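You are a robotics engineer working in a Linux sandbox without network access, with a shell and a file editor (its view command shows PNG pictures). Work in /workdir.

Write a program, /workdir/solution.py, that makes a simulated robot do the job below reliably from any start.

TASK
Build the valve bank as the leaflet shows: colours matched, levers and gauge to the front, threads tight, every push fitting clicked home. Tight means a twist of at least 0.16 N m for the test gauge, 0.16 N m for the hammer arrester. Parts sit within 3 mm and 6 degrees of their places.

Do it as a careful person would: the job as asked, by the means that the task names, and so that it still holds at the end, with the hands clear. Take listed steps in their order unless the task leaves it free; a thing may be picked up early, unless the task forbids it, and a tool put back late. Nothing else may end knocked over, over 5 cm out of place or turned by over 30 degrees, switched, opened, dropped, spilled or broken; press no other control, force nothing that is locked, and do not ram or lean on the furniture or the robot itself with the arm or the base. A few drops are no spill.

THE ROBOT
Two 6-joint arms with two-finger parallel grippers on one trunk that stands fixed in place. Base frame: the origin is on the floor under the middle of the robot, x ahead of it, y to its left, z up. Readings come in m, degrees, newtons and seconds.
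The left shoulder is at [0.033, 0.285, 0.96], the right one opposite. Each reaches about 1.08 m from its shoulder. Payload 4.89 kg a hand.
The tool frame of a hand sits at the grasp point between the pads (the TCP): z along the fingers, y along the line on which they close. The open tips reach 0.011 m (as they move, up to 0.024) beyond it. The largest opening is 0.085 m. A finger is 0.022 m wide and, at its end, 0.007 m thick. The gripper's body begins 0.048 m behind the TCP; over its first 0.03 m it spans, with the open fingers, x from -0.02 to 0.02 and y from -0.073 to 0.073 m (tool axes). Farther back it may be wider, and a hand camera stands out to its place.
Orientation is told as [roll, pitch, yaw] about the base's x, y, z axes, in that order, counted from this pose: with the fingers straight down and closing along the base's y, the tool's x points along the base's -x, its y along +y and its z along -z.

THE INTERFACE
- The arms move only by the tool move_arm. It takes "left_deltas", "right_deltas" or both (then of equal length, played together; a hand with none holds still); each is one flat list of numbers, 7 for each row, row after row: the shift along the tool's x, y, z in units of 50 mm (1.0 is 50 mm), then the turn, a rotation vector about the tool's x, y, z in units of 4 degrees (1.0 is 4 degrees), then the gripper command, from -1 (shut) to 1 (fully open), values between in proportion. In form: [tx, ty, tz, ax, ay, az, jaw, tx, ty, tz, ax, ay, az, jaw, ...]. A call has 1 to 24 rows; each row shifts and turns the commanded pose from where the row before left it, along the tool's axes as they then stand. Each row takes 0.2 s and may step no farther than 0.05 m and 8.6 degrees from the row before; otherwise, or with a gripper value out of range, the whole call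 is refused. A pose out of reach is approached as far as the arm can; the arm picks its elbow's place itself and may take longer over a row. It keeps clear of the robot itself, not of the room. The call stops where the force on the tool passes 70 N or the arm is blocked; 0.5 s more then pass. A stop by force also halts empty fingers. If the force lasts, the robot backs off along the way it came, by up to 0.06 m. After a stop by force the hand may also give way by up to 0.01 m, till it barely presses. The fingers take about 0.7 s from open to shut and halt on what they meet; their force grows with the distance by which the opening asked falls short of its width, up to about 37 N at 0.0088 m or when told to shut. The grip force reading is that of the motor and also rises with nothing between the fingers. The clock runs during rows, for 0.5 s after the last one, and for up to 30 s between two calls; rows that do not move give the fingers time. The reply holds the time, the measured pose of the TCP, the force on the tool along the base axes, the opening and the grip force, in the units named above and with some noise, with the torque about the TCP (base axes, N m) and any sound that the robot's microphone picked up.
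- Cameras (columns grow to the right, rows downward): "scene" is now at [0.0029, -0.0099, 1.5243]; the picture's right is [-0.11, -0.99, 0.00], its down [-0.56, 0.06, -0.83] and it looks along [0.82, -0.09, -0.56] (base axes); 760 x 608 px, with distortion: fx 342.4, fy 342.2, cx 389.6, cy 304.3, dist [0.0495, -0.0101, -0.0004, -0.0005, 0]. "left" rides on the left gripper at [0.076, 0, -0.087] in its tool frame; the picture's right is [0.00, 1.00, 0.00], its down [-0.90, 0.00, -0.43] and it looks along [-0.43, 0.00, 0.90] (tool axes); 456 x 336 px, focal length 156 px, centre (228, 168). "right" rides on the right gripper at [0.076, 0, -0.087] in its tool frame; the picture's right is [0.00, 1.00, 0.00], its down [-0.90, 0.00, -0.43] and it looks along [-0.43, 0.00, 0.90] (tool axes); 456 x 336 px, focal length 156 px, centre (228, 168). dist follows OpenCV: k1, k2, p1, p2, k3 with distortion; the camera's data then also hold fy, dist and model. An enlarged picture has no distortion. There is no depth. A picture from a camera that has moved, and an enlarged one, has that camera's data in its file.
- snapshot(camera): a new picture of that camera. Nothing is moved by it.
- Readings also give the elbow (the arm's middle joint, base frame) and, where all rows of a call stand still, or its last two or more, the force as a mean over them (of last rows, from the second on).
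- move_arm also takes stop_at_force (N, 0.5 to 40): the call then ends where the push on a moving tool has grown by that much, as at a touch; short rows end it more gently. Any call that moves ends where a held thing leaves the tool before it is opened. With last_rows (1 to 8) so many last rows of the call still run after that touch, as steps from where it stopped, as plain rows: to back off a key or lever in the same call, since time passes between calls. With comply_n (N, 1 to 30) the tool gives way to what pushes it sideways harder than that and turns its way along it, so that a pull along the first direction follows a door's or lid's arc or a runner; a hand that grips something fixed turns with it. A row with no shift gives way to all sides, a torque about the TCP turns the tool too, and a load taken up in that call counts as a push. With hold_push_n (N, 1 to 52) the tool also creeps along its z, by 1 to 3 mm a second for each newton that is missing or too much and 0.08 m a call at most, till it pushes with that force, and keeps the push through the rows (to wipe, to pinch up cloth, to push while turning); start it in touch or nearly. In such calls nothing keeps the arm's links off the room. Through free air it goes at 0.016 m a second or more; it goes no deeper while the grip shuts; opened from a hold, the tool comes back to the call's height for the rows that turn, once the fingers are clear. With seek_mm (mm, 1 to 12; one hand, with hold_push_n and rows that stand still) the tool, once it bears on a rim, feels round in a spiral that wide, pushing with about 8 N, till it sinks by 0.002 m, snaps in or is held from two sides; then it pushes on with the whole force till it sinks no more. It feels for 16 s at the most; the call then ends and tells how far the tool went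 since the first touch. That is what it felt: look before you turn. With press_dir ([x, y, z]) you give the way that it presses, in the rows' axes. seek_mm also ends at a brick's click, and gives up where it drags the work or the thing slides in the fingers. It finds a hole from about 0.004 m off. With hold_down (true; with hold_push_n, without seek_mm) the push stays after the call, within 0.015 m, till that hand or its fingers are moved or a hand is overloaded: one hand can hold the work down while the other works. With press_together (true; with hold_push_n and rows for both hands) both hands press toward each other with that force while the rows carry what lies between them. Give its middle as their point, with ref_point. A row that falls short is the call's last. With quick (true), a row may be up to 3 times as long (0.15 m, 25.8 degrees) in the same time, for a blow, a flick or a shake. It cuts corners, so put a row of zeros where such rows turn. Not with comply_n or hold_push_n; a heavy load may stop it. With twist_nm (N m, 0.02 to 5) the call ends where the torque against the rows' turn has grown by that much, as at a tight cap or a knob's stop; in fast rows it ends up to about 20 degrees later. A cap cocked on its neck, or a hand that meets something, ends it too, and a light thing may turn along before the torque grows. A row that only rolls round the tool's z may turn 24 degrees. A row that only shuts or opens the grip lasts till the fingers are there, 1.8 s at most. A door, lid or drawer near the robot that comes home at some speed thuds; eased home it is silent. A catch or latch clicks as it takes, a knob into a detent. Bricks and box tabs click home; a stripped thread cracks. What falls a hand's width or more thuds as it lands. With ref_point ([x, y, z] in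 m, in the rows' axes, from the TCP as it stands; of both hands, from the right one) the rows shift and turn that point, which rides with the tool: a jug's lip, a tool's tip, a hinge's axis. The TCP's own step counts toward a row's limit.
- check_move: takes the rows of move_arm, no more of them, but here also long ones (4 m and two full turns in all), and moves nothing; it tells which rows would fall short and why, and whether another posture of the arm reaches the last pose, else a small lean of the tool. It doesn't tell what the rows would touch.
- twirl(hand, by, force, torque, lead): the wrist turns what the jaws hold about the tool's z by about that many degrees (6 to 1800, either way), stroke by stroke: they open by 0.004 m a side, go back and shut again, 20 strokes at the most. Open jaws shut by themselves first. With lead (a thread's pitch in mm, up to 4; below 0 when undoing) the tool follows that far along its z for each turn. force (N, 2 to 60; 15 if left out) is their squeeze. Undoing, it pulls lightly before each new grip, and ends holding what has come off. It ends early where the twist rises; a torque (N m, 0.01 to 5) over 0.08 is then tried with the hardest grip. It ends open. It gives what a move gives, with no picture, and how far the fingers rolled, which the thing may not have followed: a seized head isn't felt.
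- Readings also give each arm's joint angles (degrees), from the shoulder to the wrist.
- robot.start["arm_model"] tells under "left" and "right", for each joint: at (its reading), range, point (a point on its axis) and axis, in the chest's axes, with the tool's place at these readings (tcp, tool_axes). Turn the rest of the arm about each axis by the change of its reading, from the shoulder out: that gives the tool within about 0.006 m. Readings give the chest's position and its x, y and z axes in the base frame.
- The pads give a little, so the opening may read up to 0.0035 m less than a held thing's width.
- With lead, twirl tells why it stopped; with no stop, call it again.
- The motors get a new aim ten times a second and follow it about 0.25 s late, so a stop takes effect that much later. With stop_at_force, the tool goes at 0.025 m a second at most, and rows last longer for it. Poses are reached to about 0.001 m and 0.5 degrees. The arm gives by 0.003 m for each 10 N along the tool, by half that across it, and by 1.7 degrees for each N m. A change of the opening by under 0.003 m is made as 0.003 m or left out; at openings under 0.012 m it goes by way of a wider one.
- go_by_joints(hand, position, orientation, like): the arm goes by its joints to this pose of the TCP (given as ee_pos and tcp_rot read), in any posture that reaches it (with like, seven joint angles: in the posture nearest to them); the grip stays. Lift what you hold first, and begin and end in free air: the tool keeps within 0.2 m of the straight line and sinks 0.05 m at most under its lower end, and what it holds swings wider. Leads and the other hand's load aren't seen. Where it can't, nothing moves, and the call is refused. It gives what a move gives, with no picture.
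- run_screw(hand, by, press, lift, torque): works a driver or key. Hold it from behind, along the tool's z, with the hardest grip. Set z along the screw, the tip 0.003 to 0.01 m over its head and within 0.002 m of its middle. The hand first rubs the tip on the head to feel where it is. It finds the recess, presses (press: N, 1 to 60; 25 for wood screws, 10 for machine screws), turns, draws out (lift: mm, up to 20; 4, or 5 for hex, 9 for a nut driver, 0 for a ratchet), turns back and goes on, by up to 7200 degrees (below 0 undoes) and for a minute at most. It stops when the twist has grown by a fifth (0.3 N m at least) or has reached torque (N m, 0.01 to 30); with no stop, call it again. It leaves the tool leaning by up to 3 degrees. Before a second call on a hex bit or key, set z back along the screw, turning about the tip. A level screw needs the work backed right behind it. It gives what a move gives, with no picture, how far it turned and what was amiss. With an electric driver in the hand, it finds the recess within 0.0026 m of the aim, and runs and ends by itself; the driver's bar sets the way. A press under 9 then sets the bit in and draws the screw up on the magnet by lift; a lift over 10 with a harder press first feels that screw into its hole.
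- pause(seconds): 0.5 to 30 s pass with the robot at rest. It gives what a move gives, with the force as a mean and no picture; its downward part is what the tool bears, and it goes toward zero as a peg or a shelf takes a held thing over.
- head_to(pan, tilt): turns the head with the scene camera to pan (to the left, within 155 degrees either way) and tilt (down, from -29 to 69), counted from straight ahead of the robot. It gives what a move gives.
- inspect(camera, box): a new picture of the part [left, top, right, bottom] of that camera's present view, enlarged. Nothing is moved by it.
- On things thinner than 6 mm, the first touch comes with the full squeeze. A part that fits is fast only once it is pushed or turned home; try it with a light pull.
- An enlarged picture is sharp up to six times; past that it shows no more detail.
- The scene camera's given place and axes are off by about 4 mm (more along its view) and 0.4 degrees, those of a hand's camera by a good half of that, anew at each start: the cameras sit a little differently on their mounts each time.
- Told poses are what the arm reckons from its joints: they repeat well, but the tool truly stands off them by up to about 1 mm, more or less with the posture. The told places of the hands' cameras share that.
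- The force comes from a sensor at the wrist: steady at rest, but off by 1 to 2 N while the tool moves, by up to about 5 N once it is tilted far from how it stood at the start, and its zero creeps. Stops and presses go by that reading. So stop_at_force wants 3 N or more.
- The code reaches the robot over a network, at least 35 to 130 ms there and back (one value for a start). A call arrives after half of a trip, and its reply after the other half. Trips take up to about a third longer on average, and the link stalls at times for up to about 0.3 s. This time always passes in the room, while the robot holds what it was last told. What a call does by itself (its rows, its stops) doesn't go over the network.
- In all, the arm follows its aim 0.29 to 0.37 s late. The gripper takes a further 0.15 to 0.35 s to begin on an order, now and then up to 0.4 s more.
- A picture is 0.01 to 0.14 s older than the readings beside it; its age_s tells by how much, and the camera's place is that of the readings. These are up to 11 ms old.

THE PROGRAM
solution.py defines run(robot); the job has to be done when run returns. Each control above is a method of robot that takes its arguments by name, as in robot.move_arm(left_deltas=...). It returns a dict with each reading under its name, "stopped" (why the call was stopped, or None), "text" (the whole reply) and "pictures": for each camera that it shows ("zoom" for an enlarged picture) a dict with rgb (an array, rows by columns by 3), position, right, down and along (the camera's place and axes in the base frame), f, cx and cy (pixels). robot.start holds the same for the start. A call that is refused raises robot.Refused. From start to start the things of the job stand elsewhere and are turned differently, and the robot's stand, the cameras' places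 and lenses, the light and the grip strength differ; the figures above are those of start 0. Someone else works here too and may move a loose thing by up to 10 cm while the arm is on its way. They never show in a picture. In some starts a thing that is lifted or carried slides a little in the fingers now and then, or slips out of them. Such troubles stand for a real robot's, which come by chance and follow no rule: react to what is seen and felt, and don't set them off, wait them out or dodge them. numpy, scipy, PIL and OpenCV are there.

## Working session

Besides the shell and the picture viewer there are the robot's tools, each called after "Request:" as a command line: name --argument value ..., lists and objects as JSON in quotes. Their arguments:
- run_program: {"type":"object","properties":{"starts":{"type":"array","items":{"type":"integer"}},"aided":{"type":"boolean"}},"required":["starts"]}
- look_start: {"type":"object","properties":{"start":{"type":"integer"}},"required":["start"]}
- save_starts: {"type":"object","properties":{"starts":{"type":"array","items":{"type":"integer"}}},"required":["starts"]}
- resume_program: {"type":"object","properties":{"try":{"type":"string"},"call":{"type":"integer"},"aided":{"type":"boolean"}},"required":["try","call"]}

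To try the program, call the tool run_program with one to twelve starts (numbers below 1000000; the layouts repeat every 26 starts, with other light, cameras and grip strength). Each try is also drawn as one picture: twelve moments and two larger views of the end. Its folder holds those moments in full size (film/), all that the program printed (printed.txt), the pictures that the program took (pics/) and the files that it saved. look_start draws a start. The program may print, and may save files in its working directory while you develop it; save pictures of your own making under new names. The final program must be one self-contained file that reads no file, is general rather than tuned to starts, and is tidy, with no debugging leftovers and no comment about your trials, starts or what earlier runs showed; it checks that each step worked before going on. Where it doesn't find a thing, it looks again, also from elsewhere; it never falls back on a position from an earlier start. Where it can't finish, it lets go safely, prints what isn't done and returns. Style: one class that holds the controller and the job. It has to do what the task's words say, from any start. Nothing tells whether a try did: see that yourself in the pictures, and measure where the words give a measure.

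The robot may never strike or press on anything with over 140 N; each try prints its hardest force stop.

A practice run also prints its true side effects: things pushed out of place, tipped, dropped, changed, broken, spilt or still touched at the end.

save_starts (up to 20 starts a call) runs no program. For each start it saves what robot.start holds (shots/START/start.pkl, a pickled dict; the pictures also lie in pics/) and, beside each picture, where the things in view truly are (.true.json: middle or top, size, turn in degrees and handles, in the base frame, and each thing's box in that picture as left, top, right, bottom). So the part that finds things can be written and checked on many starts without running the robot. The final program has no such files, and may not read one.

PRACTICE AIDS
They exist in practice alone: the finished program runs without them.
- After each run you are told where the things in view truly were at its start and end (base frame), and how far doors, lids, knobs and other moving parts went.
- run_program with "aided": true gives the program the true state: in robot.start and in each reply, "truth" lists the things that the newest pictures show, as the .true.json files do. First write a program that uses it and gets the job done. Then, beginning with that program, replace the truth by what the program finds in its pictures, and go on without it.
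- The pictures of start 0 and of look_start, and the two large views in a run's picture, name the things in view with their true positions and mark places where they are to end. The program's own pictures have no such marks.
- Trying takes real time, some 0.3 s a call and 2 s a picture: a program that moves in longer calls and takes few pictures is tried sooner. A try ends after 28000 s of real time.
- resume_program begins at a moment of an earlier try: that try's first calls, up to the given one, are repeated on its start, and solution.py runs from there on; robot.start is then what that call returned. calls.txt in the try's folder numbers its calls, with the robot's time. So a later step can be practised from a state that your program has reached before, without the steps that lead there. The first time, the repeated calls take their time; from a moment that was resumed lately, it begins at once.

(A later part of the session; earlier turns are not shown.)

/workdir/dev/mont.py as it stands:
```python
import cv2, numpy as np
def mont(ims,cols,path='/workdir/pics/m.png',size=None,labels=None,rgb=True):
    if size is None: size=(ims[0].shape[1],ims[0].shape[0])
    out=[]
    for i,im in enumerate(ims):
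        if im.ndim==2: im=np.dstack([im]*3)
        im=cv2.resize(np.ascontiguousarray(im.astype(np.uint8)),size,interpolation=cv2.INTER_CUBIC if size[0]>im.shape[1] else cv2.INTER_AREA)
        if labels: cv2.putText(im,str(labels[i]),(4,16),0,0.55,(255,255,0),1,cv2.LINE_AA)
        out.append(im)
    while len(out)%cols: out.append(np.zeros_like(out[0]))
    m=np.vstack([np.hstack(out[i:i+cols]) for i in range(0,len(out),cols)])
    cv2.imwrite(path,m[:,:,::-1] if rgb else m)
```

Request:
run_program --starts '[38,39,40,41,42,43,44,45,46,47,48,49]' --aided true

```text
start 38: the program ran to its end; ended at 62 s after 44 calls; force stops 0; side effects: none; picture: runs/018_start38/film.png
truly, at the start (base frame, m): collet cover middle [0.94, -0.013, 0.747], turned -8.0 degrees; collet cover middle [0.721, -0.126, 0.747], turned 33.0 degrees; collet cover middle [0.969, -0.207, 0.747], turned -3.0 degrees; collet cover middle [0.677, 0.013, 0.747], turned 50.0 degrees; red handled valve middle [0.857, 0.253, 0.782], turned -96.0 degrees; red line tube middle [0.803, 0.359, 0.791], turned -96.0 degrees; end stop middle [0.658, -0.119, 0.753], turned 125.0 degrees; blue handled valve middle [0.701, 0.291, 0.766], turned 103.0 degrees; blue line tube middle [0.942, 0.345, 0.791], turned -96.0 degrees; end stop middle [0.67, -0.239, 0.753], turned -44.0 degrees; green handled valve middle [0.927, 0.246, 0.782], turned -96.0 degrees; green line tube middle [0.733, 0.366, 0.791], turned -96.0 degrees; end stop middle [0.777, -0.375, 0.753], turned 0.0 degrees; yellow handled valve middle [0.788, 0.26, 0.782], turned -96.0 degrees; yellow line tube middle [0.872, 0.352, 0.791], turned -96.0 degrees; end stop middle [0.951, -0.418, 0.753], turned -133.0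 degrees
truly, at the end (base frame, m): collet cover middle [0.94, -0.013, 0.747], turned -8.0 degrees; collet cover middle [0.721, -0.126, 0.747], turned 33.0 degrees; collet cover middle [0.969, -0.207, 0.747], turned -3.0 degrees; collet cover middle [0.677, 0.013, 0.747], turned 50.0 degrees; red handled valve middle [0.857, 0.253, 0.782], turned -96.0 degrees; red line tube middle [0.803, 0.359, 0.791], turned -96.0 degrees; end stop middle [0.658, -0.119, 0.753], turned 125.0 degrees; blue handled valve middle [0.701, 0.291, 0.766], turned 103.0 degrees; blue line tube middle [0.942, 0.345, 0.791], turned -96.0 degrees; end stop middle [0.67, -0.239, 0.753], turned -44.0 degrees; green handled valve middle [0.927, 0.246, 0.782], turned -96.0 degrees; green line tube middle [0.733, 0.366, 0.791], turned -96.0 degrees; end stop middle [0.777, -0.375, 0.753], turned 0.0 degrees; yellow handled valve middle [0.788, 0.26, 0.782], turned -96.0 degrees; yellow line tube middle [0.872, 0.352, 0.791], turned -96.0 degrees; end stop middle [0.951, -0.418, 0.753], turned -133.0 degrees

start 39: the program ran to its end; ended at 69 s after 48 calls; force stops 0; side effects: none; picture: runs/018_start39/film.png
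truly, at the start (base frame, m): collet cover middle [0.666, -0.121, 0.747], turned 22.0 degrees; collet cover middle [0.667, -0.227, 0.747], turned 81.0 degrees; collet cover middle [0.73, -0.257, 0.747], turned -102.0 degrees; collet cover middle [0.892, -0.5, 0.747], turned -33.0 degrees; red handled valve middle [0.916, 0.379, 0.766], turned -73.0 degrees; red line tube middle [0.881, 0.467, 0.791], turned -105.0 degrees; end stop middle [0.909, -0.066, 0.753], turned 71.0 degrees; blue handled valve middle [0.633, 0.326, 0.752], turned -104.0 degrees; blue line tube middle [1.016, 0.43, 0.791], turned -105.0 degrees; end stop middle [0.752, -0.321, 0.753], turned 157.0 degrees; green handled valve middle [0.984, 0.335, 0.782], turned -105.0 degrees; green line tube middle [0.814, 0.486, 0.791], turned -105.0 degrees; end stop middle [0.791, -0.385, 0.753], turned -33.0 degrees; yellow handled valve middle [0.85, 0.372, 0.782], turned -105.0 degrees; yellow line tube middle [0.949, 0.449, 0.791], turned -105.0 degrees; end stop middle [0.696, -0.514, 0.753], turned 57.0 degrees
truly, at the end (base frame, m): collet cover middle [0.666, -0.121, 0.747], turned 22.0 degrees; collet cover middle [0.667, -0.227, 0.747], turned 81.0 degrees; collet cover middle [0.73, -0.257, 0.747], turned -102.0 degrees; collet cover middle [0.892, -0.5, 0.747], turned -33.0 degrees; red handled valve middle [0.916, 0.379, 0.766], turned -73.0 degrees; red line tube middle [0.881, 0.467, 0.791], turned -105.0 degrees; end stop middle [0.909, -0.066, 0.753], turned 71.0 degrees; blue handled valve middle [0.633, 0.326, 0.752], turned -104.0 degrees; blue line tube middle [1.016, 0.43, 0.791], turned -105.0 degrees; end stop middle [0.752, -0.321, 0.753], turned 157.0 degrees; green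 handled valve middle [0.984, 0.335, 0.782], turned -105.0 degrees; green line tube middle [0.814, 0.486, 0.791], turned -105.0 degrees; end stop middle [0.791, -0.385, 0.753], turned -33.0 degrees; yellow handled valve middle [0.85, 0.372, 0.782], turned -105.0 degrees; yellow line tube middle [0.949, 0.449, 0.791], turned -105.0 degrees; end stop middle [0.696, -0.514, 0.753], turned 57.0 degrees

start 40: the program ran to its end; ended at 65 s after 44 calls; force stops 0; side effects: none; picture: runs/018_start40/film.png
truly, at the start (base frame, m): collet cover middle [0.976, -0.348, 0.747], turned 88.0 degrees; collet cover middle [0.939, -0.227, 0.747], turned 85.0 degrees; collet cover middle [0.806, -0.58, 0.747], turned 16.0 degrees; collet cover middle [0.732, -0.508, 0.747], turned 47.0 degrees; red handled valve middle [0.855, 0.22, 0.782], turned -82.0 degrees; red line tube middle [0.778, 0.311, 0.791], turned -82.0 degrees; end stop middle [0.795, -0.424, 0.753], turned -165.0 degrees; blue handled valve middle [0.663, 0.19, 0.752], turned 7.0 degrees; blue line tube middle [0.917, 0.329, 0.791], turned -82.0 degrees; end stop middle [0.908, -0.29, 0.753], turned 15.0 degrees; green handled valve middle [0.925, 0.23, 0.782], turned -82.0 degrees; green line tube middle [0.709, 0.301, 0.791], turned -82.0 degrees; end stop middle [1.051, -0.345, 0.753], turned 113.0 degrees; yellow handled valve middle [0.786, 0.211, 0.782], turned -82.0 degrees; yellow line tube middle [0.847, 0.32, 0.791], turned -82.0 degrees; end stop middle [0.928, -0.604, 0.753], turned -153.0 degrees
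truly, at the end (base frame, m): collet cover middle [0.976, -0.348, 0.747], turned 88.0 degrees; collet cover middle [0.939, -0.227, 0.747], turned 85.0 degrees; collet cover middle [0.806, -0.58, 0.747], turned 16.0 degrees; collet cover middle [0.732, -0.508, 0.747], turned 47.0 degrees; red handled valve middle [0.855, 0.22, 0.782], turned -82.0 degrees; red line tube middle [0.778, 0.311, 0.791], turned -82.0 degrees; end stop middle [0.795, -0.424, 0.753], turned -165.0 degrees; blue handled valve middle [0.663, 0.19, 0.752], turned 7.0 degrees; blue line tube middle [0.917, 0.329, 0.791], turned -82.0 degrees; end stop middle [0.908, -0.29, 0.753], turned 15.0 degrees; green handled valve middle [0.925, 0.23, 0.782], turned -82.0 degrees; green line tube middle [0.709, 0.301, 0.791], turned -82.0 degrees; end stop middle [1.051, -0.345, 0.753], turned 113.0 degrees; yellow handled valve middle [0.786, 0.211, 0.782], turned -82.0 degrees; yellow line tube middle [0.847, 0.32, 0.791], turned -82.0 degrees; end stop middle [0.928, -0.604, 0.753], turned -153.0 degrees

start 41: the program ran to its end; ended at 74 s after 52 calls; force stops 0; side effects: none; picture: runs/018_start41/film.png
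truly, at the start (base frame, m): collet cover middle [0.719, -0.155, 0.747], turned -70.0 degrees; collet cover middle [1.06, -0.084, 0.747], turned -141.0 degrees; collet cover middle [0.736, -0.502, 0.747], turned -169.0 degrees; collet cover middle [0.651, -0.256, 0.747], turned 40.0 degrees; red handled valve middle [0.793, 0.349, 0.767], turned -24.0 degrees; red line tube middle [0.753, 0.446, 0.791], turned -92.0 degrees; end stop middle [0.794, -0.488, 0.753], turned 15.0 degrees; blue handled valve middle [0.656, 0.372, 0.766], turned 121.0 degrees; blue line tube middle [0.893, 0.441, 0.791], turned -92.0 degrees; end stop middle [0.708, -0.283, 0.753], turned -167.0 degrees; green handled valve middle [0.864, 0.339, 0.766], turned -51.0 degrees; green line tube middle [0.683, 0.449, 0.791], turned -92.0 degrees; end stop middle [0.734, -0.339, 0.753], turned 93.0 degrees; yellow handled valve middle [0.745, 0.346, 0.782], turned -92.0 degrees; yellow line tube middle [0.823, 0.444, 0.791], turned -92.0 degrees; end stop middle [0.97, -0.414, 0.753], turned 126.0 degrees
truly, at the end (base frame, m): collet cover middle [0.719, -0.155, 0.747], turned -70.0 degrees; collet cover middle [1.06, -0.084, 0.747], turned -141.0 degrees; collet cover middle [0.736, -0.502, 0.747], turned -169.0 degrees; collet cover middle [0.651, -0.256, 0.747], turned 40.0 degrees; red handled valve middle [0.793, 0.349, 0.767], turned -24.0 degrees; red line tube middle [0.753, 0.446, 0.791], turned -92.0 degrees; end stop middle [0.794, -0.488, 0.753], turned 15.0 degrees; blue handled valve middle [0.656, 0.372, 0.766], turned 121.0 degrees; blue line tube middle [0.893, 0.441, 0.791], turned -92.0 degrees; end stop middle [0.708, -0.283, 0.753], turned -167.0 degrees; green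 handled valve middle [0.864, 0.339, 0.766], turned -51.0 degrees; green line tube middle [0.683, 0.449, 0.791], turned -92.0 degrees; end stop middle [0.734, -0.339, 0.753], turned 93.0 degrees; yellow handled valve middle [0.745, 0.346, 0.782], turned -92.0 degrees; yellow line tube middle [0.823, 0.444, 0.791], turned -92.0 degrees; end stop middle [0.97, -0.414, 0.753], turned 126.0 degrees

start 42: the program ran to its end; ended at 70 s after 48 calls; force stops 0; side effects: none; picture: runs/018_start42/film.png
truly, at the start (base frame, m): collet cover middle [0.711, 0.103, 0.747], turned -100.0 degrees; collet cover middle [0.685, -0.433, 0.747], turned 110.0 degrees; collet cover middle [0.721, -0.067, 0.747], turned 1.0 degrees; collet cover middle [0.934, 0.006, 0.747], turned -163.0 degrees; red handled valve middle [0.841, 0.305, 0.782], turned -81.0 degrees; red line tube middle [0.762, 0.394, 0.791], turned -81.0 degrees; end stop middle [1.097, -0.326, 0.753], turned 158.0 degrees; blue handled valve middle [0.654, 0.271, 0.755], turned -161.0 degrees; blue line tube middle [0.9, 0.416, 0.791], turned -81.0 degrees; end stop middle [0.686, -0.128, 0.753], turned -161.0 degrees; green handled valve middle [0.908, 0.352, 0.766], turned 76.0 degrees; green line tube middle [0.693, 0.384, 0.791], turned -81.0 degrees; end stop middle [0.716, -0.377, 0.753], turned -140.0 degrees; yellow handled valve middle [0.772, 0.295, 0.782], turned -81.0 degrees; yellow line tube middle [0.831, 0.405, 0.791], turned -81.0 degrees; end stop middle [1.035, -0.48, 0.753], turned -156.0 degrees
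truly, at the end (base frame, m): collet cover middle [0.711, 0.103, 0.747], turned -100.0 degrees; collet cover middle [0.685, -0.433, 0.747], turned 110.0 degrees; collet cover middle [0.721, -0.067, 0.747], turned 1.0 degrees; collet cover middle [0.934, 0.006, 0.747], turned -163.0 degrees; red handled valve middle [0.841, 0.305, 0.782], turned -81.0 degrees; red line tube middle [0.762, 0.394, 0.791], turned -81.0 degrees; end stop middle [1.097, -0.326, 0.753], turned 158.0 degrees; blue handled valve middle [0.654, 0.271, 0.755], turned -161.0 degrees; blue line tube middle [0.9, 0.416, 0.791], turned -81.0 degrees; end stop middle [0.686, -0.128, 0.753], turned -161.0 degrees; green handled valve middle [0.908, 0.352, 0.766], turned 76.0 degrees; green line tube middle [0.693, 0.384, 0.791], turned -81.0 degrees; end stop middle [0.716, -0.377, 0.753], turned -140.0 degrees; yellow handled valve middle [0.772, 0.295, 0.782], turned -81.0 degrees; yellow line tube middle [0.831, 0.405, 0.791], turned -81.0 degrees; end stop middle [1.035, -0.48, 0.753], turned -156.0 degrees

start 43: the program ran to its end; ended at 58 s after 40 calls; force stops 0; side effects: none; picture: runs/018_start43/film.png
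truly, at the start (base frame, m): collet cover middle [0.67, -0.043, 0.747], turned -43.0 degrees; collet cover middle [0.753, -0.494, 0.747], turned 148.0 degrees; collet cover middle [0.762, -0.565, 0.747], turned 72.0 degrees; collet cover middle [0.839, -0.351, 0.747], turned -153.0 degrees; red handled valve middle [0.844, 0.251, 0.782], turned -98.0 degrees; red line tube middle [0.793, 0.359, 0.791], turned -98.0 degrees; end stop middle [0.711, -0.213, 0.753], turned -45.0 degrees; blue handled valve middle [0.705, 0.27, 0.782], turned -98.0 degrees; blue line tube middle [0.932, 0.34, 0.791], turned -98.0 degrees; end stop middle [0.738, -0.349, 0.753], turned -22.0 degrees; green handled valve middle [0.913, 0.242, 0.782], turned -98.0 degrees; green line tube middle [0.724, 0.368, 0.791], turned -98.0 degrees; end stop middle [0.705, -0.267, 0.753], turned -8.0 degrees; yellow handled valve middle [0.774, 0.261, 0.782], turned -98.0 degrees; yellow line tube middle [0.862, 0.35, 0.791], turned -98.0 degrees; end stop middle [0.68, -0.514, 0.753], turned 89.0 degrees
truly, at the end (base frame, m): collet cover middle [0.67, -0.043, 0.747], turned -43.0 degrees; collet cover middle [0.753, -0.494, 0.747], turned 148.0 degrees; collet cover middle [0.762, -0.565, 0.747], turned 72.0 degrees; collet cover middle [0.839, -0.351, 0.747], turned -153.0 degrees; red handled valve middle [0.844, 0.251, 0.782], turned -98.0 degrees; red line tube middle [0.793, 0.359, 0.791], turned -98.0 degrees; end stop middle [0.711, -0.213, 0.753], turned -45.0 degrees; blue handled valve middle [0.705, 0.27, 0.782], turned -98.0 degrees; blue line tube middle [0.932, 0.34, 0.791], turned -98.0 degrees; end stop middle [0.738, -0.349, 0.753], turned -22.0 degrees; green handled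 valve middle [0.913, 0.242, 0.782], turned -98.0 degrees; green line tube middle [0.724, 0.368, 0.791], turned -98.0 degrees; end stop middle [0.705, -0.267, 0.753], turned -8.0 degrees; yellow handled valve middle [0.774, 0.261, 0.782], turned -98.0 degrees; yellow line tube middle [0.862, 0.35, 0.791], turned -98.0 degrees; end stop middle [0.68, -0.514, 0.753], turned 89.0 degrees

start 44: the program ran to its end; ended at 52 s after 40 calls; force stops 0; side effects: none; picture: runs/018_start44/film.png
truly, at the start (base frame, m): collet cover middle [0.639, -0.451, 0.747], turned 111.0 degrees; collet cover middle [0.898, -0.237, 0.747], turned -153.0 degrees; collet cover middle [0.988, -0.038, 0.747], turned 22.0 degrees; collet cover middle [0.683, -0.224, 0.747], turned -175.0 degrees; red handled valve middle [0.871, 0.287, 0.782], turned -104.0 degrees; red line tube middle [0.833, 0.4, 0.791], turned -104.0 degrees; end stop middle [0.931, -0.473, 0.753], turned -50.0 degrees; blue handled valve middle [0.735, 0.322, 0.782], turned -104.0 degrees; blue line tube middle [0.969, 0.365, 0.791], turned -104.0 degrees; end stop middle [0.677, -0.115, 0.753], turned 100.0 degrees; green handled valve middle [0.939, 0.27, 0.782], turned -104.0 degrees; green line tube middle [0.765, 0.417, 0.791], turned -104.0 degrees; end stop middle [0.762, -0.531, 0.753], turned 133.0 degrees; yellow handled valve middle [0.803, 0.304, 0.782], turned -104.0 degrees; yellow line tube middle [0.901, 0.383, 0.791], turned -104.0 degrees; end stop middle [0.749, -0.447, 0.753], turned 177.0 degrees
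truly, at the end (base frame, m): collet cover middle [0.639, -0.451, 0.747], turned 111.0 degrees; collet cover middle [0.898, -0.237, 0.747], turned -153.0 degrees; collet cover middle [0.988, -0.038, 0.747], turned 22.0 degrees; collet cover middle [0.683, -0.224, 0.747], turned -175.0 degrees; red handled valve middle [0.871, 0.287, 0.782], turned -104.0 degrees; red line tube middle [0.833, 0.4, 0.791], turned -104.0 degrees; end stop middle [0.931, -0.473, 0.753], turned -50.0 degrees; blue handled valve middle [0.735, 0.322, 0.782], turned -104.0 degrees; blue line tube middle [0.969, 0.365, 0.791], turned -104.0 degrees; end stop middle [0.677, -0.115, 0.753], turned 100.0 degrees; green handled valve middle [0.939, 0.27, 0.782], turned -104.0 degrees; green line tube middle [0.765, 0.417, 0.791], turned -104.0 degrees; end stop middle [0.762, -0.531, 0.753], turned 133.0 degrees; yellow handled valve middle [0.803, 0.304, 0.782], turned -104.0 degrees; yellow line tube middle [0.901, 0.383, 0.791], turned -104.0 degrees; end stop middle [0.749, -0.447, 0.753], turned 177.0 degrees

start 45: the program ran to its end; ended at 57 s after 44 calls; force stops 0; side effects: none; picture: runs/018_start45/film.png
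truly, at the start (base frame, m): collet cover middle [0.722, 0.003, 0.747], turned -141.0 degrees; collet cover middle [0.717, -0.152, 0.747], turned -85.0 degrees; collet cover middle [0.67, -0.535, 0.747], turned 168.0 degrees; collet cover middle [1.004, -0.224, 0.747], turned 135.0 degrees; red handled valve middle [0.829, 0.304, 0.782], turned -98.0 degrees; red line tube middle [0.779, 0.412, 0.791], turned -98.0 degrees; end stop middle [0.727, -0.083, 0.753], turned 173.0 degrees; blue handled valve middle [0.631, 0.357, 0.752], turned 60.0 degrees; blue line tube middle [0.917, 0.393, 0.791], turned -98.0 degrees; end stop middle [0.735, -0.355, 0.753], turned 25.0 degrees; green handled valve middle [0.899, 0.295, 0.782], turned -98.0 degrees; green line tube middle [0.709, 0.422, 0.791], turned -98.0 degrees; end stop middle [0.659, -0.16, 0.753], turned -160.0 degrees; yellow handled valve middle [0.76, 0.314, 0.782], turned -98.0 degrees; yellow line tube middle [0.848, 0.402, 0.791], turned -98.0 degrees; end stop middle [0.793, -0.387, 0.753], turned -128.0 degrees
truly, at the end (base frame, m): collet cover middle [0.722, 0.003, 0.747], turned -141.0 degrees; collet cover middle [0.717, -0.152, 0.747], turned -85.0 degrees; collet cover middle [0.67, -0.535, 0.747], turned 168.0 degrees; collet cover middle [1.004, -0.224, 0.747], turned 135.0 degrees; red handled valve middle [0.829, 0.304, 0.782], turned -98.0 degrees; red line tube middle [0.779, 0.412, 0.791], turned -98.0 degrees; end stop middle [0.727, -0.083, 0.753], turned 173.0 degrees; blue handled valve middle [0.631, 0.357, 0.752], turned 60.0 degrees; blue line tube middle [0.917, 0.393, 0.791], turned -98.0 degrees; end stop middle [0.735, -0.355, 0.753], turned 25.0 degrees; green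 handled valve middle [0.899, 0.295, 0.782], turned -98.0 degrees; green line tube middle [0.709, 0.422, 0.791], turned -98.0 degrees; end stop middle [0.659, -0.16, 0.753], turned -160.0 degrees; yellow handled valve middle [0.76, 0.314, 0.782], turned -98.0 degrees; yellow line tube middle [0.848, 0.402, 0.791], turned -98.0 degrees; end stop middle [0.793, -0.387, 0.753], turned -128.0 degrees

start 46: the program ran to its end; ended at 59 s after 44 calls; force stops 0; side effects: none; picture: runs/018_start46/film.png
truly, at the start (base frame, m): collet cover middle [0.792, -0.299, 0.747], turned 54.0 degrees; collet cover middle [0.709, -0.205, 0.747], turned 176.0 degrees; collet cover middle [0.709, -0.023, 0.747], turned -48.0 degrees; collet cover middle [0.89, -0.18, 0.747], turned 27.0 degrees; red handled valve middle [0.904, 0.322, 0.782], turned -79.0 degrees; red line tube middle [0.822, 0.408, 0.791], turned -79.0 degrees; end stop middle [0.656, -0.099, 0.753], turned -47.0 degrees; blue handled valve middle [0.709, 0.266, 0.752], turned -150.0 degrees; blue line tube middle [0.959, 0.434, 0.791], turned -79.0 degrees; end stop middle [0.65, -0.033, 0.753], turned 138.0 degrees; green handled valve middle [0.973, 0.335, 0.782], turned -79.0 degrees; green line tube middle [0.753, 0.395, 0.791], turned -79.0 degrees; end stop middle [0.848, -0.506, 0.753], turned -1.0 degrees; yellow handled valve middle [0.835, 0.309, 0.782], turned -79.0 degrees; yellow line tube middle [0.891, 0.421, 0.791], turned -79.0 degrees; end stop middle [0.655, -0.159, 0.753], turned -168.0 degrees
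truly, at the end (base frame, m): collet cover middle [0.792, -0.299, 0.747], turned 54.0 degrees; collet cover middle [0.709, -0.205, 0.747], turned 176.0 degrees; collet cover middle [0.709, -0.023, 0.747], turned -48.0 degrees; collet cover middle [0.89, -0.18, 0.747], turned 27.0 degrees; red handled valve middle [0.904, 0.322, 0.782], turned -79.0 degrees; red line tube middle [0.822, 0.408, 0.791], turned -79.0 degrees; end stop middle [0.656, -0.099, 0.753], turned -47.0 degrees; blue handled valve middle [0.709, 0.266, 0.752], turned -150.0 degrees; blue line tube middle [0.959, 0.434, 0.791], turned -79.0 degrees; end stop middle [0.65, -0.033, 0.753], turned 138.0 degrees; green handled valve middle [0.973, 0.335, 0.782], turned -79.0 degrees; green line tube middle [0.753, 0.395, 0.791], turned -79.0 degrees; end stop middle [0.848, -0.506, 0.753], turned -1.0 degrees; yellow handled valve middle [0.835, 0.309, 0.782], turned -79.0 degrees; yellow line tube middle [0.891, 0.421, 0.791], turned -79.0 degrees; end stop middle [0.655, -0.159, 0.753], turned -168.0 degrees

start 47: the program ran to its end; ended at 62 s after 44 calls; force stops 0; side effects: none; picture: runs/018_start47/film.png
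truly, at the start (base frame, m): collet cover middle [0.936, -0.369, 0.747], turned -33.0 degrees; collet cover middle [0.857, -0.507, 0.747], turned -42.0 degrees; collet cover middle [0.648, -0.337, 0.747], turned 156.0 degrees; collet cover middle [0.921, -0.218, 0.747], turned -30.0 degrees; red handled valve middle [0.84, 0.313, 0.782], turned -99.0 degrees; red line tube middle [0.791, 0.422, 0.791], turned -99.0 degrees; end stop middle [0.746, -0.369, 0.753], turned -64.0 degrees; blue handled valve middle [0.644, 0.368, 0.752], turned 145.0 degrees; blue line tube middle [0.93, 0.401, 0.791], turned -99.0 degrees; end stop middle [0.711, -0.123, 0.753], turned -6.0 degrees; green handled valve middle [0.909, 0.303, 0.782], turned -99.0 degrees; green line tube middle [0.722, 0.432, 0.791], turned -99.0 degrees; end stop middle [1.001, -0.363, 0.753], turned 138.0 degrees; yellow handled valve middle [0.771, 0.324, 0.782], turned -99.0 degrees; yellow line tube middle [0.86, 0.411, 0.791], turned -99.0 degrees; end stop middle [0.702, -0.261, 0.753], turned 74.0 degrees
truly, at the end (base frame, m): collet cover middle [0.936, -0.369, 0.747], turned -33.0 degrees; collet cover middle [0.857, -0.507, 0.747], turned -42.0 degrees; collet cover middle [0.648, -0.337, 0.747], turned 156.0 degrees; collet cover middle [0.921, -0.218, 0.747], turned -30.0 degrees; red handled valve middle [0.84, 0.313, 0.782], turned -99.0 degrees; red line tube middle [0.791, 0.422, 0.791], turned -99.0 degrees; end stop middle [0.746, -0.369, 0.753], turned -64.0 degrees; blue handled valve middle [0.644, 0.368, 0.752], turned 145.0 degrees; blue line tube middle [0.93, 0.401, 0.791], turned -99.0 degrees; end stop middle [0.711, -0.123, 0.753], turned -6.0 degrees; green handled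 valve middle [0.909, 0.303, 0.782], turned -99.0 degrees; green line tube middle [0.722, 0.432, 0.791], turned -99.0 degrees; end stop middle [1.001, -0.363, 0.753], turned 138.0 degrees; yellow handled valve middle [0.771, 0.324, 0.782], turned -99.0 degrees; yellow line tube middle [0.86, 0.411, 0.791], turned -99.0 degrees; end stop middle [0.702, -0.261, 0.753], turned 74.0 degrees

start 48: the program ran to its end; ended at 63 s after 48 calls; force stops 0; side effects: none; picture: runs/018_start48/film.png
truly, at the start (base frame, m): collet cover middle [0.698, -0.257, 0.747], turned 121.0 degrees; collet cover middle [0.9, -0.046, 0.747], turned -114.0 degrees; collet cover middle [0.704, 0.117, 0.747], turned -44.0 degrees; collet cover middle [0.825, -0.244, 0.747], turned -38.0 degrees; red handled valve middle [0.877, 0.416, 0.766], turned 164.0 degrees; red line tube middle [0.809, 0.487, 0.791], turned -70.0 degrees; end stop middle [0.731, -0.165, 0.753], turned 92.0 degrees; blue handled valve middle [0.743, 0.372, 0.766], turned 5.0 degrees; blue line tube middle [0.941, 0.535, 0.791], turned -70.0 degrees; end stop middle [0.788, -0.442, 0.753], turned 176.0 degrees; green handled valve middle [0.97, 0.439, 0.782], turned -70.0 degrees; green line tube middle [0.744, 0.463, 0.791], turned -70.0 degrees; end stop middle [0.698, -0.046, 0.753], turned 127.0 degrees; yellow handled valve middle [0.839, 0.391, 0.782], turned -70.0 degrees; yellow line tube middle [0.875, 0.511, 0.791], turned -70.0 degrees; end stop middle [0.715, -0.401, 0.753], turned 96.0 degrees
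truly, at the end (base frame, m): collet cover middle [0.698, -0.257, 0.747], turned 121.0 degrees; collet cover middle [0.9, -0.046, 0.747], turned -114.0 degrees; collet cover middle [0.704, 0.117, 0.747], turned -44.0 degrees; collet cover middle [0.825, -0.244, 0.747], turned -38.0 degrees; red handled valve middle [0.877, 0.416, 0.766], turned 164.0 degrees; red line tube middle [0.809, 0.487, 0.791], turned -70.0 degrees; end stop middle [0.731, -0.165, 0.753], turned 92.0 degrees; blue handled valve middle [0.743, 0.372, 0.766], turned 5.0 degrees; blue line tube middle [0.941, 0.535, 0.791], turned -70.0 degrees; end stop middle [0.788, -0.442, 0.753], turned 176.0 degrees; green handled valve middle [0.97, 0.439, 0.782], turned -70.0 degrees; green line tube middle [0.744, 0.463, 0.791], turned -70.0 degrees; end stop middle [0.698, -0.046, 0.753], turned 127.0 degrees; yellow handled valve middle [0.839, 0.391, 0.782], turned -70.0 degrees; yellow line tube middle [0.875, 0.511, 0.791], turned -70.0 degrees; end stop middle [0.715, -0.401, 0.753], turned 96.0 degrees

start 49: the program ran to its end; ended at 68 s after 48 calls; force stops 0; side effects: none; picture: runs/018_start49/film.png
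truly, at the start (base frame, m): collet cover middle [0.895, -0.157, 0.747], turned -180.0 degrees; collet cover middle [0.849, -0.539, 0.747], turned 51.0 degrees; collet cover middle [0.748, -0.497, 0.747], turned -145.0 degrees; collet cover middle [0.896, -0.013, 0.747], turned -143.0 degrees; red handled valve middle [0.848, 0.28, 0.767], turned -102.0 degrees; red line tube middle [0.813, 0.365, 0.791], turned -103.0 degrees; end stop middle [0.698, -0.151, 0.753], turned -129.0 degrees; blue handled valve middle [0.748, 0.304, 0.766], turned 21.0 degrees; blue line tube middle [0.949, 0.332, 0.791], turned -103.0 degrees; end stop middle [0.832, -0.588, 0.753], turned -102.0 degrees; green handled valve middle [0.921, 0.236, 0.782], turned -103.0 degrees; green line tube middle [0.745, 0.381, 0.791], turned -103.0 degrees; end stop middle [0.685, -0.263, 0.753], turned 83.0 degrees; yellow handled valve middle [0.785, 0.269, 0.782], turned -103.0 degrees; yellow line tube middle [0.881, 0.348, 0.791], turned -103.0 degrees; end stop middle [0.754, -0.55, 0.753], turned 33.0 degrees
truly, at the end (base frame, m): collet cover middle [0.895, -0.157, 0.747], turned -180.0 degrees; collet cover middle [0.849, -0.539, 0.747], turned 51.0 degrees; collet cover middle [0.748, -0.497, 0.747], turned -145.0 degrees; collet cover middle [0.896, -0.013, 0.747], turned -143.0 degrees; red handled valve middle [0.848, 0.28, 0.767], turned -102.0 degrees; red line tube middle [0.813, 0.365, 0.791], turned -103.0 degrees; end stop middle [0.698, -0.151, 0.753], turned -129.0 degrees; blue handled valve middle [0.748, 0.304, 0.766], turned 21.0 degrees; blue line tube middle [0.949, 0.332, 0.791], turned -103.0 degrees; end stop middle [0.832, -0.588, 0.753], turned -102.0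 degrees; green handled valve middle [0.921, 0.236, 0.782], turned -103.0 degrees; green line tube middle [0.745, 0.381, 0.791], turned -103.0 degrees; end stop middle [0.685, -0.263, 0.753], turned 83.0 degrees; yellow handled valve middle [0.785, 0.269, 0.782], turned -103.0 degrees; yellow line tube middle [0.881, 0.348, 0.791], turned -103.0 degrees; end stop middle [0.754, -0.55, 0.753], turned 33.0 degrees
```

Request:
run_program --starts '[50,51]' --aided true

```text
start 50: the program ran to its end; ended at 60 s after 44 calls; force stops 0; side effects: none; picture: runs/019_start50/film.png
truly, at the start (base frame, m): collet cover middle [0.673, -0.372, 0.747], turned 179.0 degrees; collet cover middle [0.782, -0.377, 0.747], turned -96.0 degrees; collet cover middle [0.955, -0.019, 0.747], turned 100.0 degrees; collet cover middle [0.888, -0.069, 0.747], turned 3.0 degrees; red handled valve middle [0.848, 0.299, 0.782], turned -101.0 degrees; red line tube middle [0.803, 0.409, 0.791], turned -101.0 degrees; end stop middle [0.766, -0.472, 0.753], turned 134.0 degrees; blue handled valve middle [0.657, 0.321, 0.759], turned -154.0 degrees; blue line tube middle [0.941, 0.383, 0.791], turned -101.0 degrees; end stop middle [0.719, -0.126, 0.753], turned -75.0 degrees; green handled valve middle [0.917, 0.286, 0.782], turned -101.0 degrees; green line tube middle [0.734, 0.422, 0.791], turned -101.0 degrees; end stop middle [0.703, -0.299, 0.753], turned 145.0 degrees; yellow handled valve middle [0.78, 0.312, 0.782], turned -101.0 degrees; yellow line tube middle [0.872, 0.396, 0.791], turned -101.0 degrees; end stop middle [1.021, -0.224, 0.753], turned 76.0 degrees
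truly, at the end (base frame, m): collet cover middle [0.673, -0.372, 0.747], turned 179.0 degrees; collet cover middle [0.782, -0.377, 0.747], turned -96.0 degrees; collet cover middle [0.955, -0.019, 0.747], turned 100.0 degrees; collet cover middle [0.888, -0.069, 0.747], turned 3.0 degrees; red handled valve middle [0.848, 0.299, 0.782], turned -101.0 degrees; red line tube middle [0.803, 0.409, 0.791], turned -101.0 degrees; end stop middle [0.766, -0.472, 0.753], turned 134.0 degrees; blue handled valve middle [0.657, 0.321, 0.759], turned -154.0 degrees; blue line tube middle [0.941, 0.383, 0.791], turned -101.0 degrees; end stop middle [0.719, -0.126, 0.753], turned -75.0 degrees; green handled valve middle [0.917, 0.286, 0.782], turned -101.0 degrees; green line tube middle [0.734, 0.422, 0.791], turned -101.0 degrees; end stop middle [0.703, -0.299, 0.753], turned 145.0 degrees; yellow handled valve middle [0.78, 0.312, 0.782], turned -101.0 degrees; yellow line tube middle [0.872, 0.396, 0.791], turned -101.0 degrees; end stop middle [1.021, -0.224, 0.753], turned 76.0 degrees

start 51: the program ran to its end; ended at 65 s after 44 calls; force stops 0; side effects: none; picture: runs/019_start51/film.png
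truly, at the start (base frame, m): collet cover middle [0.936, -0.231, 0.747], turned 165.0 degrees; collet cover middle [0.707, -0.101, 0.747], turned 10.0 degrees; collet cover middle [0.735, -0.189, 0.747], turned 50.0 degrees; collet cover middle [0.741, 0.005, 0.747], turned -84.0 degrees; red handled valve middle [0.908, 0.333, 0.782], turned -71.0 degrees; red line tube middle [0.814, 0.406, 0.791], turned -71.0 degrees; end stop middle [0.852, -0.404, 0.753], turned -41.0 degrees; blue handled valve middle [0.766, 0.32, 0.766], turned 93.0 degrees; blue line tube middle [0.946, 0.452, 0.791], turned -71.0 degrees; end stop middle [0.744, -0.485, 0.753], turned -2.0 degrees; green handled valve middle [0.974, 0.356, 0.782], turned -71.0 degrees; green line tube middle [0.748, 0.383, 0.791], turned -71.0 degrees; end stop middle [0.939, -0.137, 0.753], turned 106.0 degrees; yellow handled valve middle [0.842, 0.31, 0.782], turned -71.0 degrees; yellow line tube middle [0.88, 0.429, 0.791], turned -71.0 degrees; end stop middle [0.717, -0.432, 0.753], turned -162.0 degrees
truly, at the end (base frame, m): collet cover middle [0.936, -0.231, 0.747], turned 165.0 degrees; collet cover middle [0.707, -0.101, 0.747], turned 10.0 degrees; collet cover middle [0.735, -0.189, 0.747], turned 50.0 degrees; collet cover middle [0.741, 0.005, 0.747], turned -84.0 degrees; red handled valve middle [0.908, 0.333, 0.782], turned -71.0 degrees; red line tube middle [0.814, 0.406, 0.791], turned -71.0 degrees; end stop middle [0.852, -0.404, 0.753], turned -41.0 degrees; blue handled valve middle [0.766, 0.32, 0.766], turned 93.0 degrees; end stop middle [0.744, -0.485, 0.753], turned -2.0 degrees; green handled valve middle [0.974, 0.356, 0.782], turned -71.0 degrees; green line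 tube middle [0.748, 0.383, 0.791], turned -71.0 degrees; end stop middle [0.939, -0.137, 0.753], turned 106.0 degrees; yellow handled valve middle [0.842, 0.31, 0.782], turned -71.0 degrees; yellow line tube middle [0.88, 0.429, 0.791], turned -71.0 degrees; end stop middle [0.717, -0.432, 0.753], turned -162.0 degrees; test gauge middle [0.978, -0.449, 0.765], turned 86.0 degrees
```

```bash
cd /workdir && mkdir -p data/sv && for d in runs/017_* runs/018_* runs/019_*; do s=${d##*start}; cp $d/survey.pkl data/sv/$((s%26)).pkl; done; ls data/sv | wc -l; python3 -c "
import sys,pickle; sys.path.insert(0,'dev')
from mont import *
ims=[];lab=[]
for s in range(26):
    d=pickle.load(open(f'data/sv/{s}.pkl','rb'))
    for n in ('test gauge','hammer arrester'):
        t=[t for t in d['looks'] if t['name']==n][0]; ims.append(t['rgb']); lab.append(str(s))
mont(ims,8,size=(220,162),labels=lab)
"
```

```text
26
```

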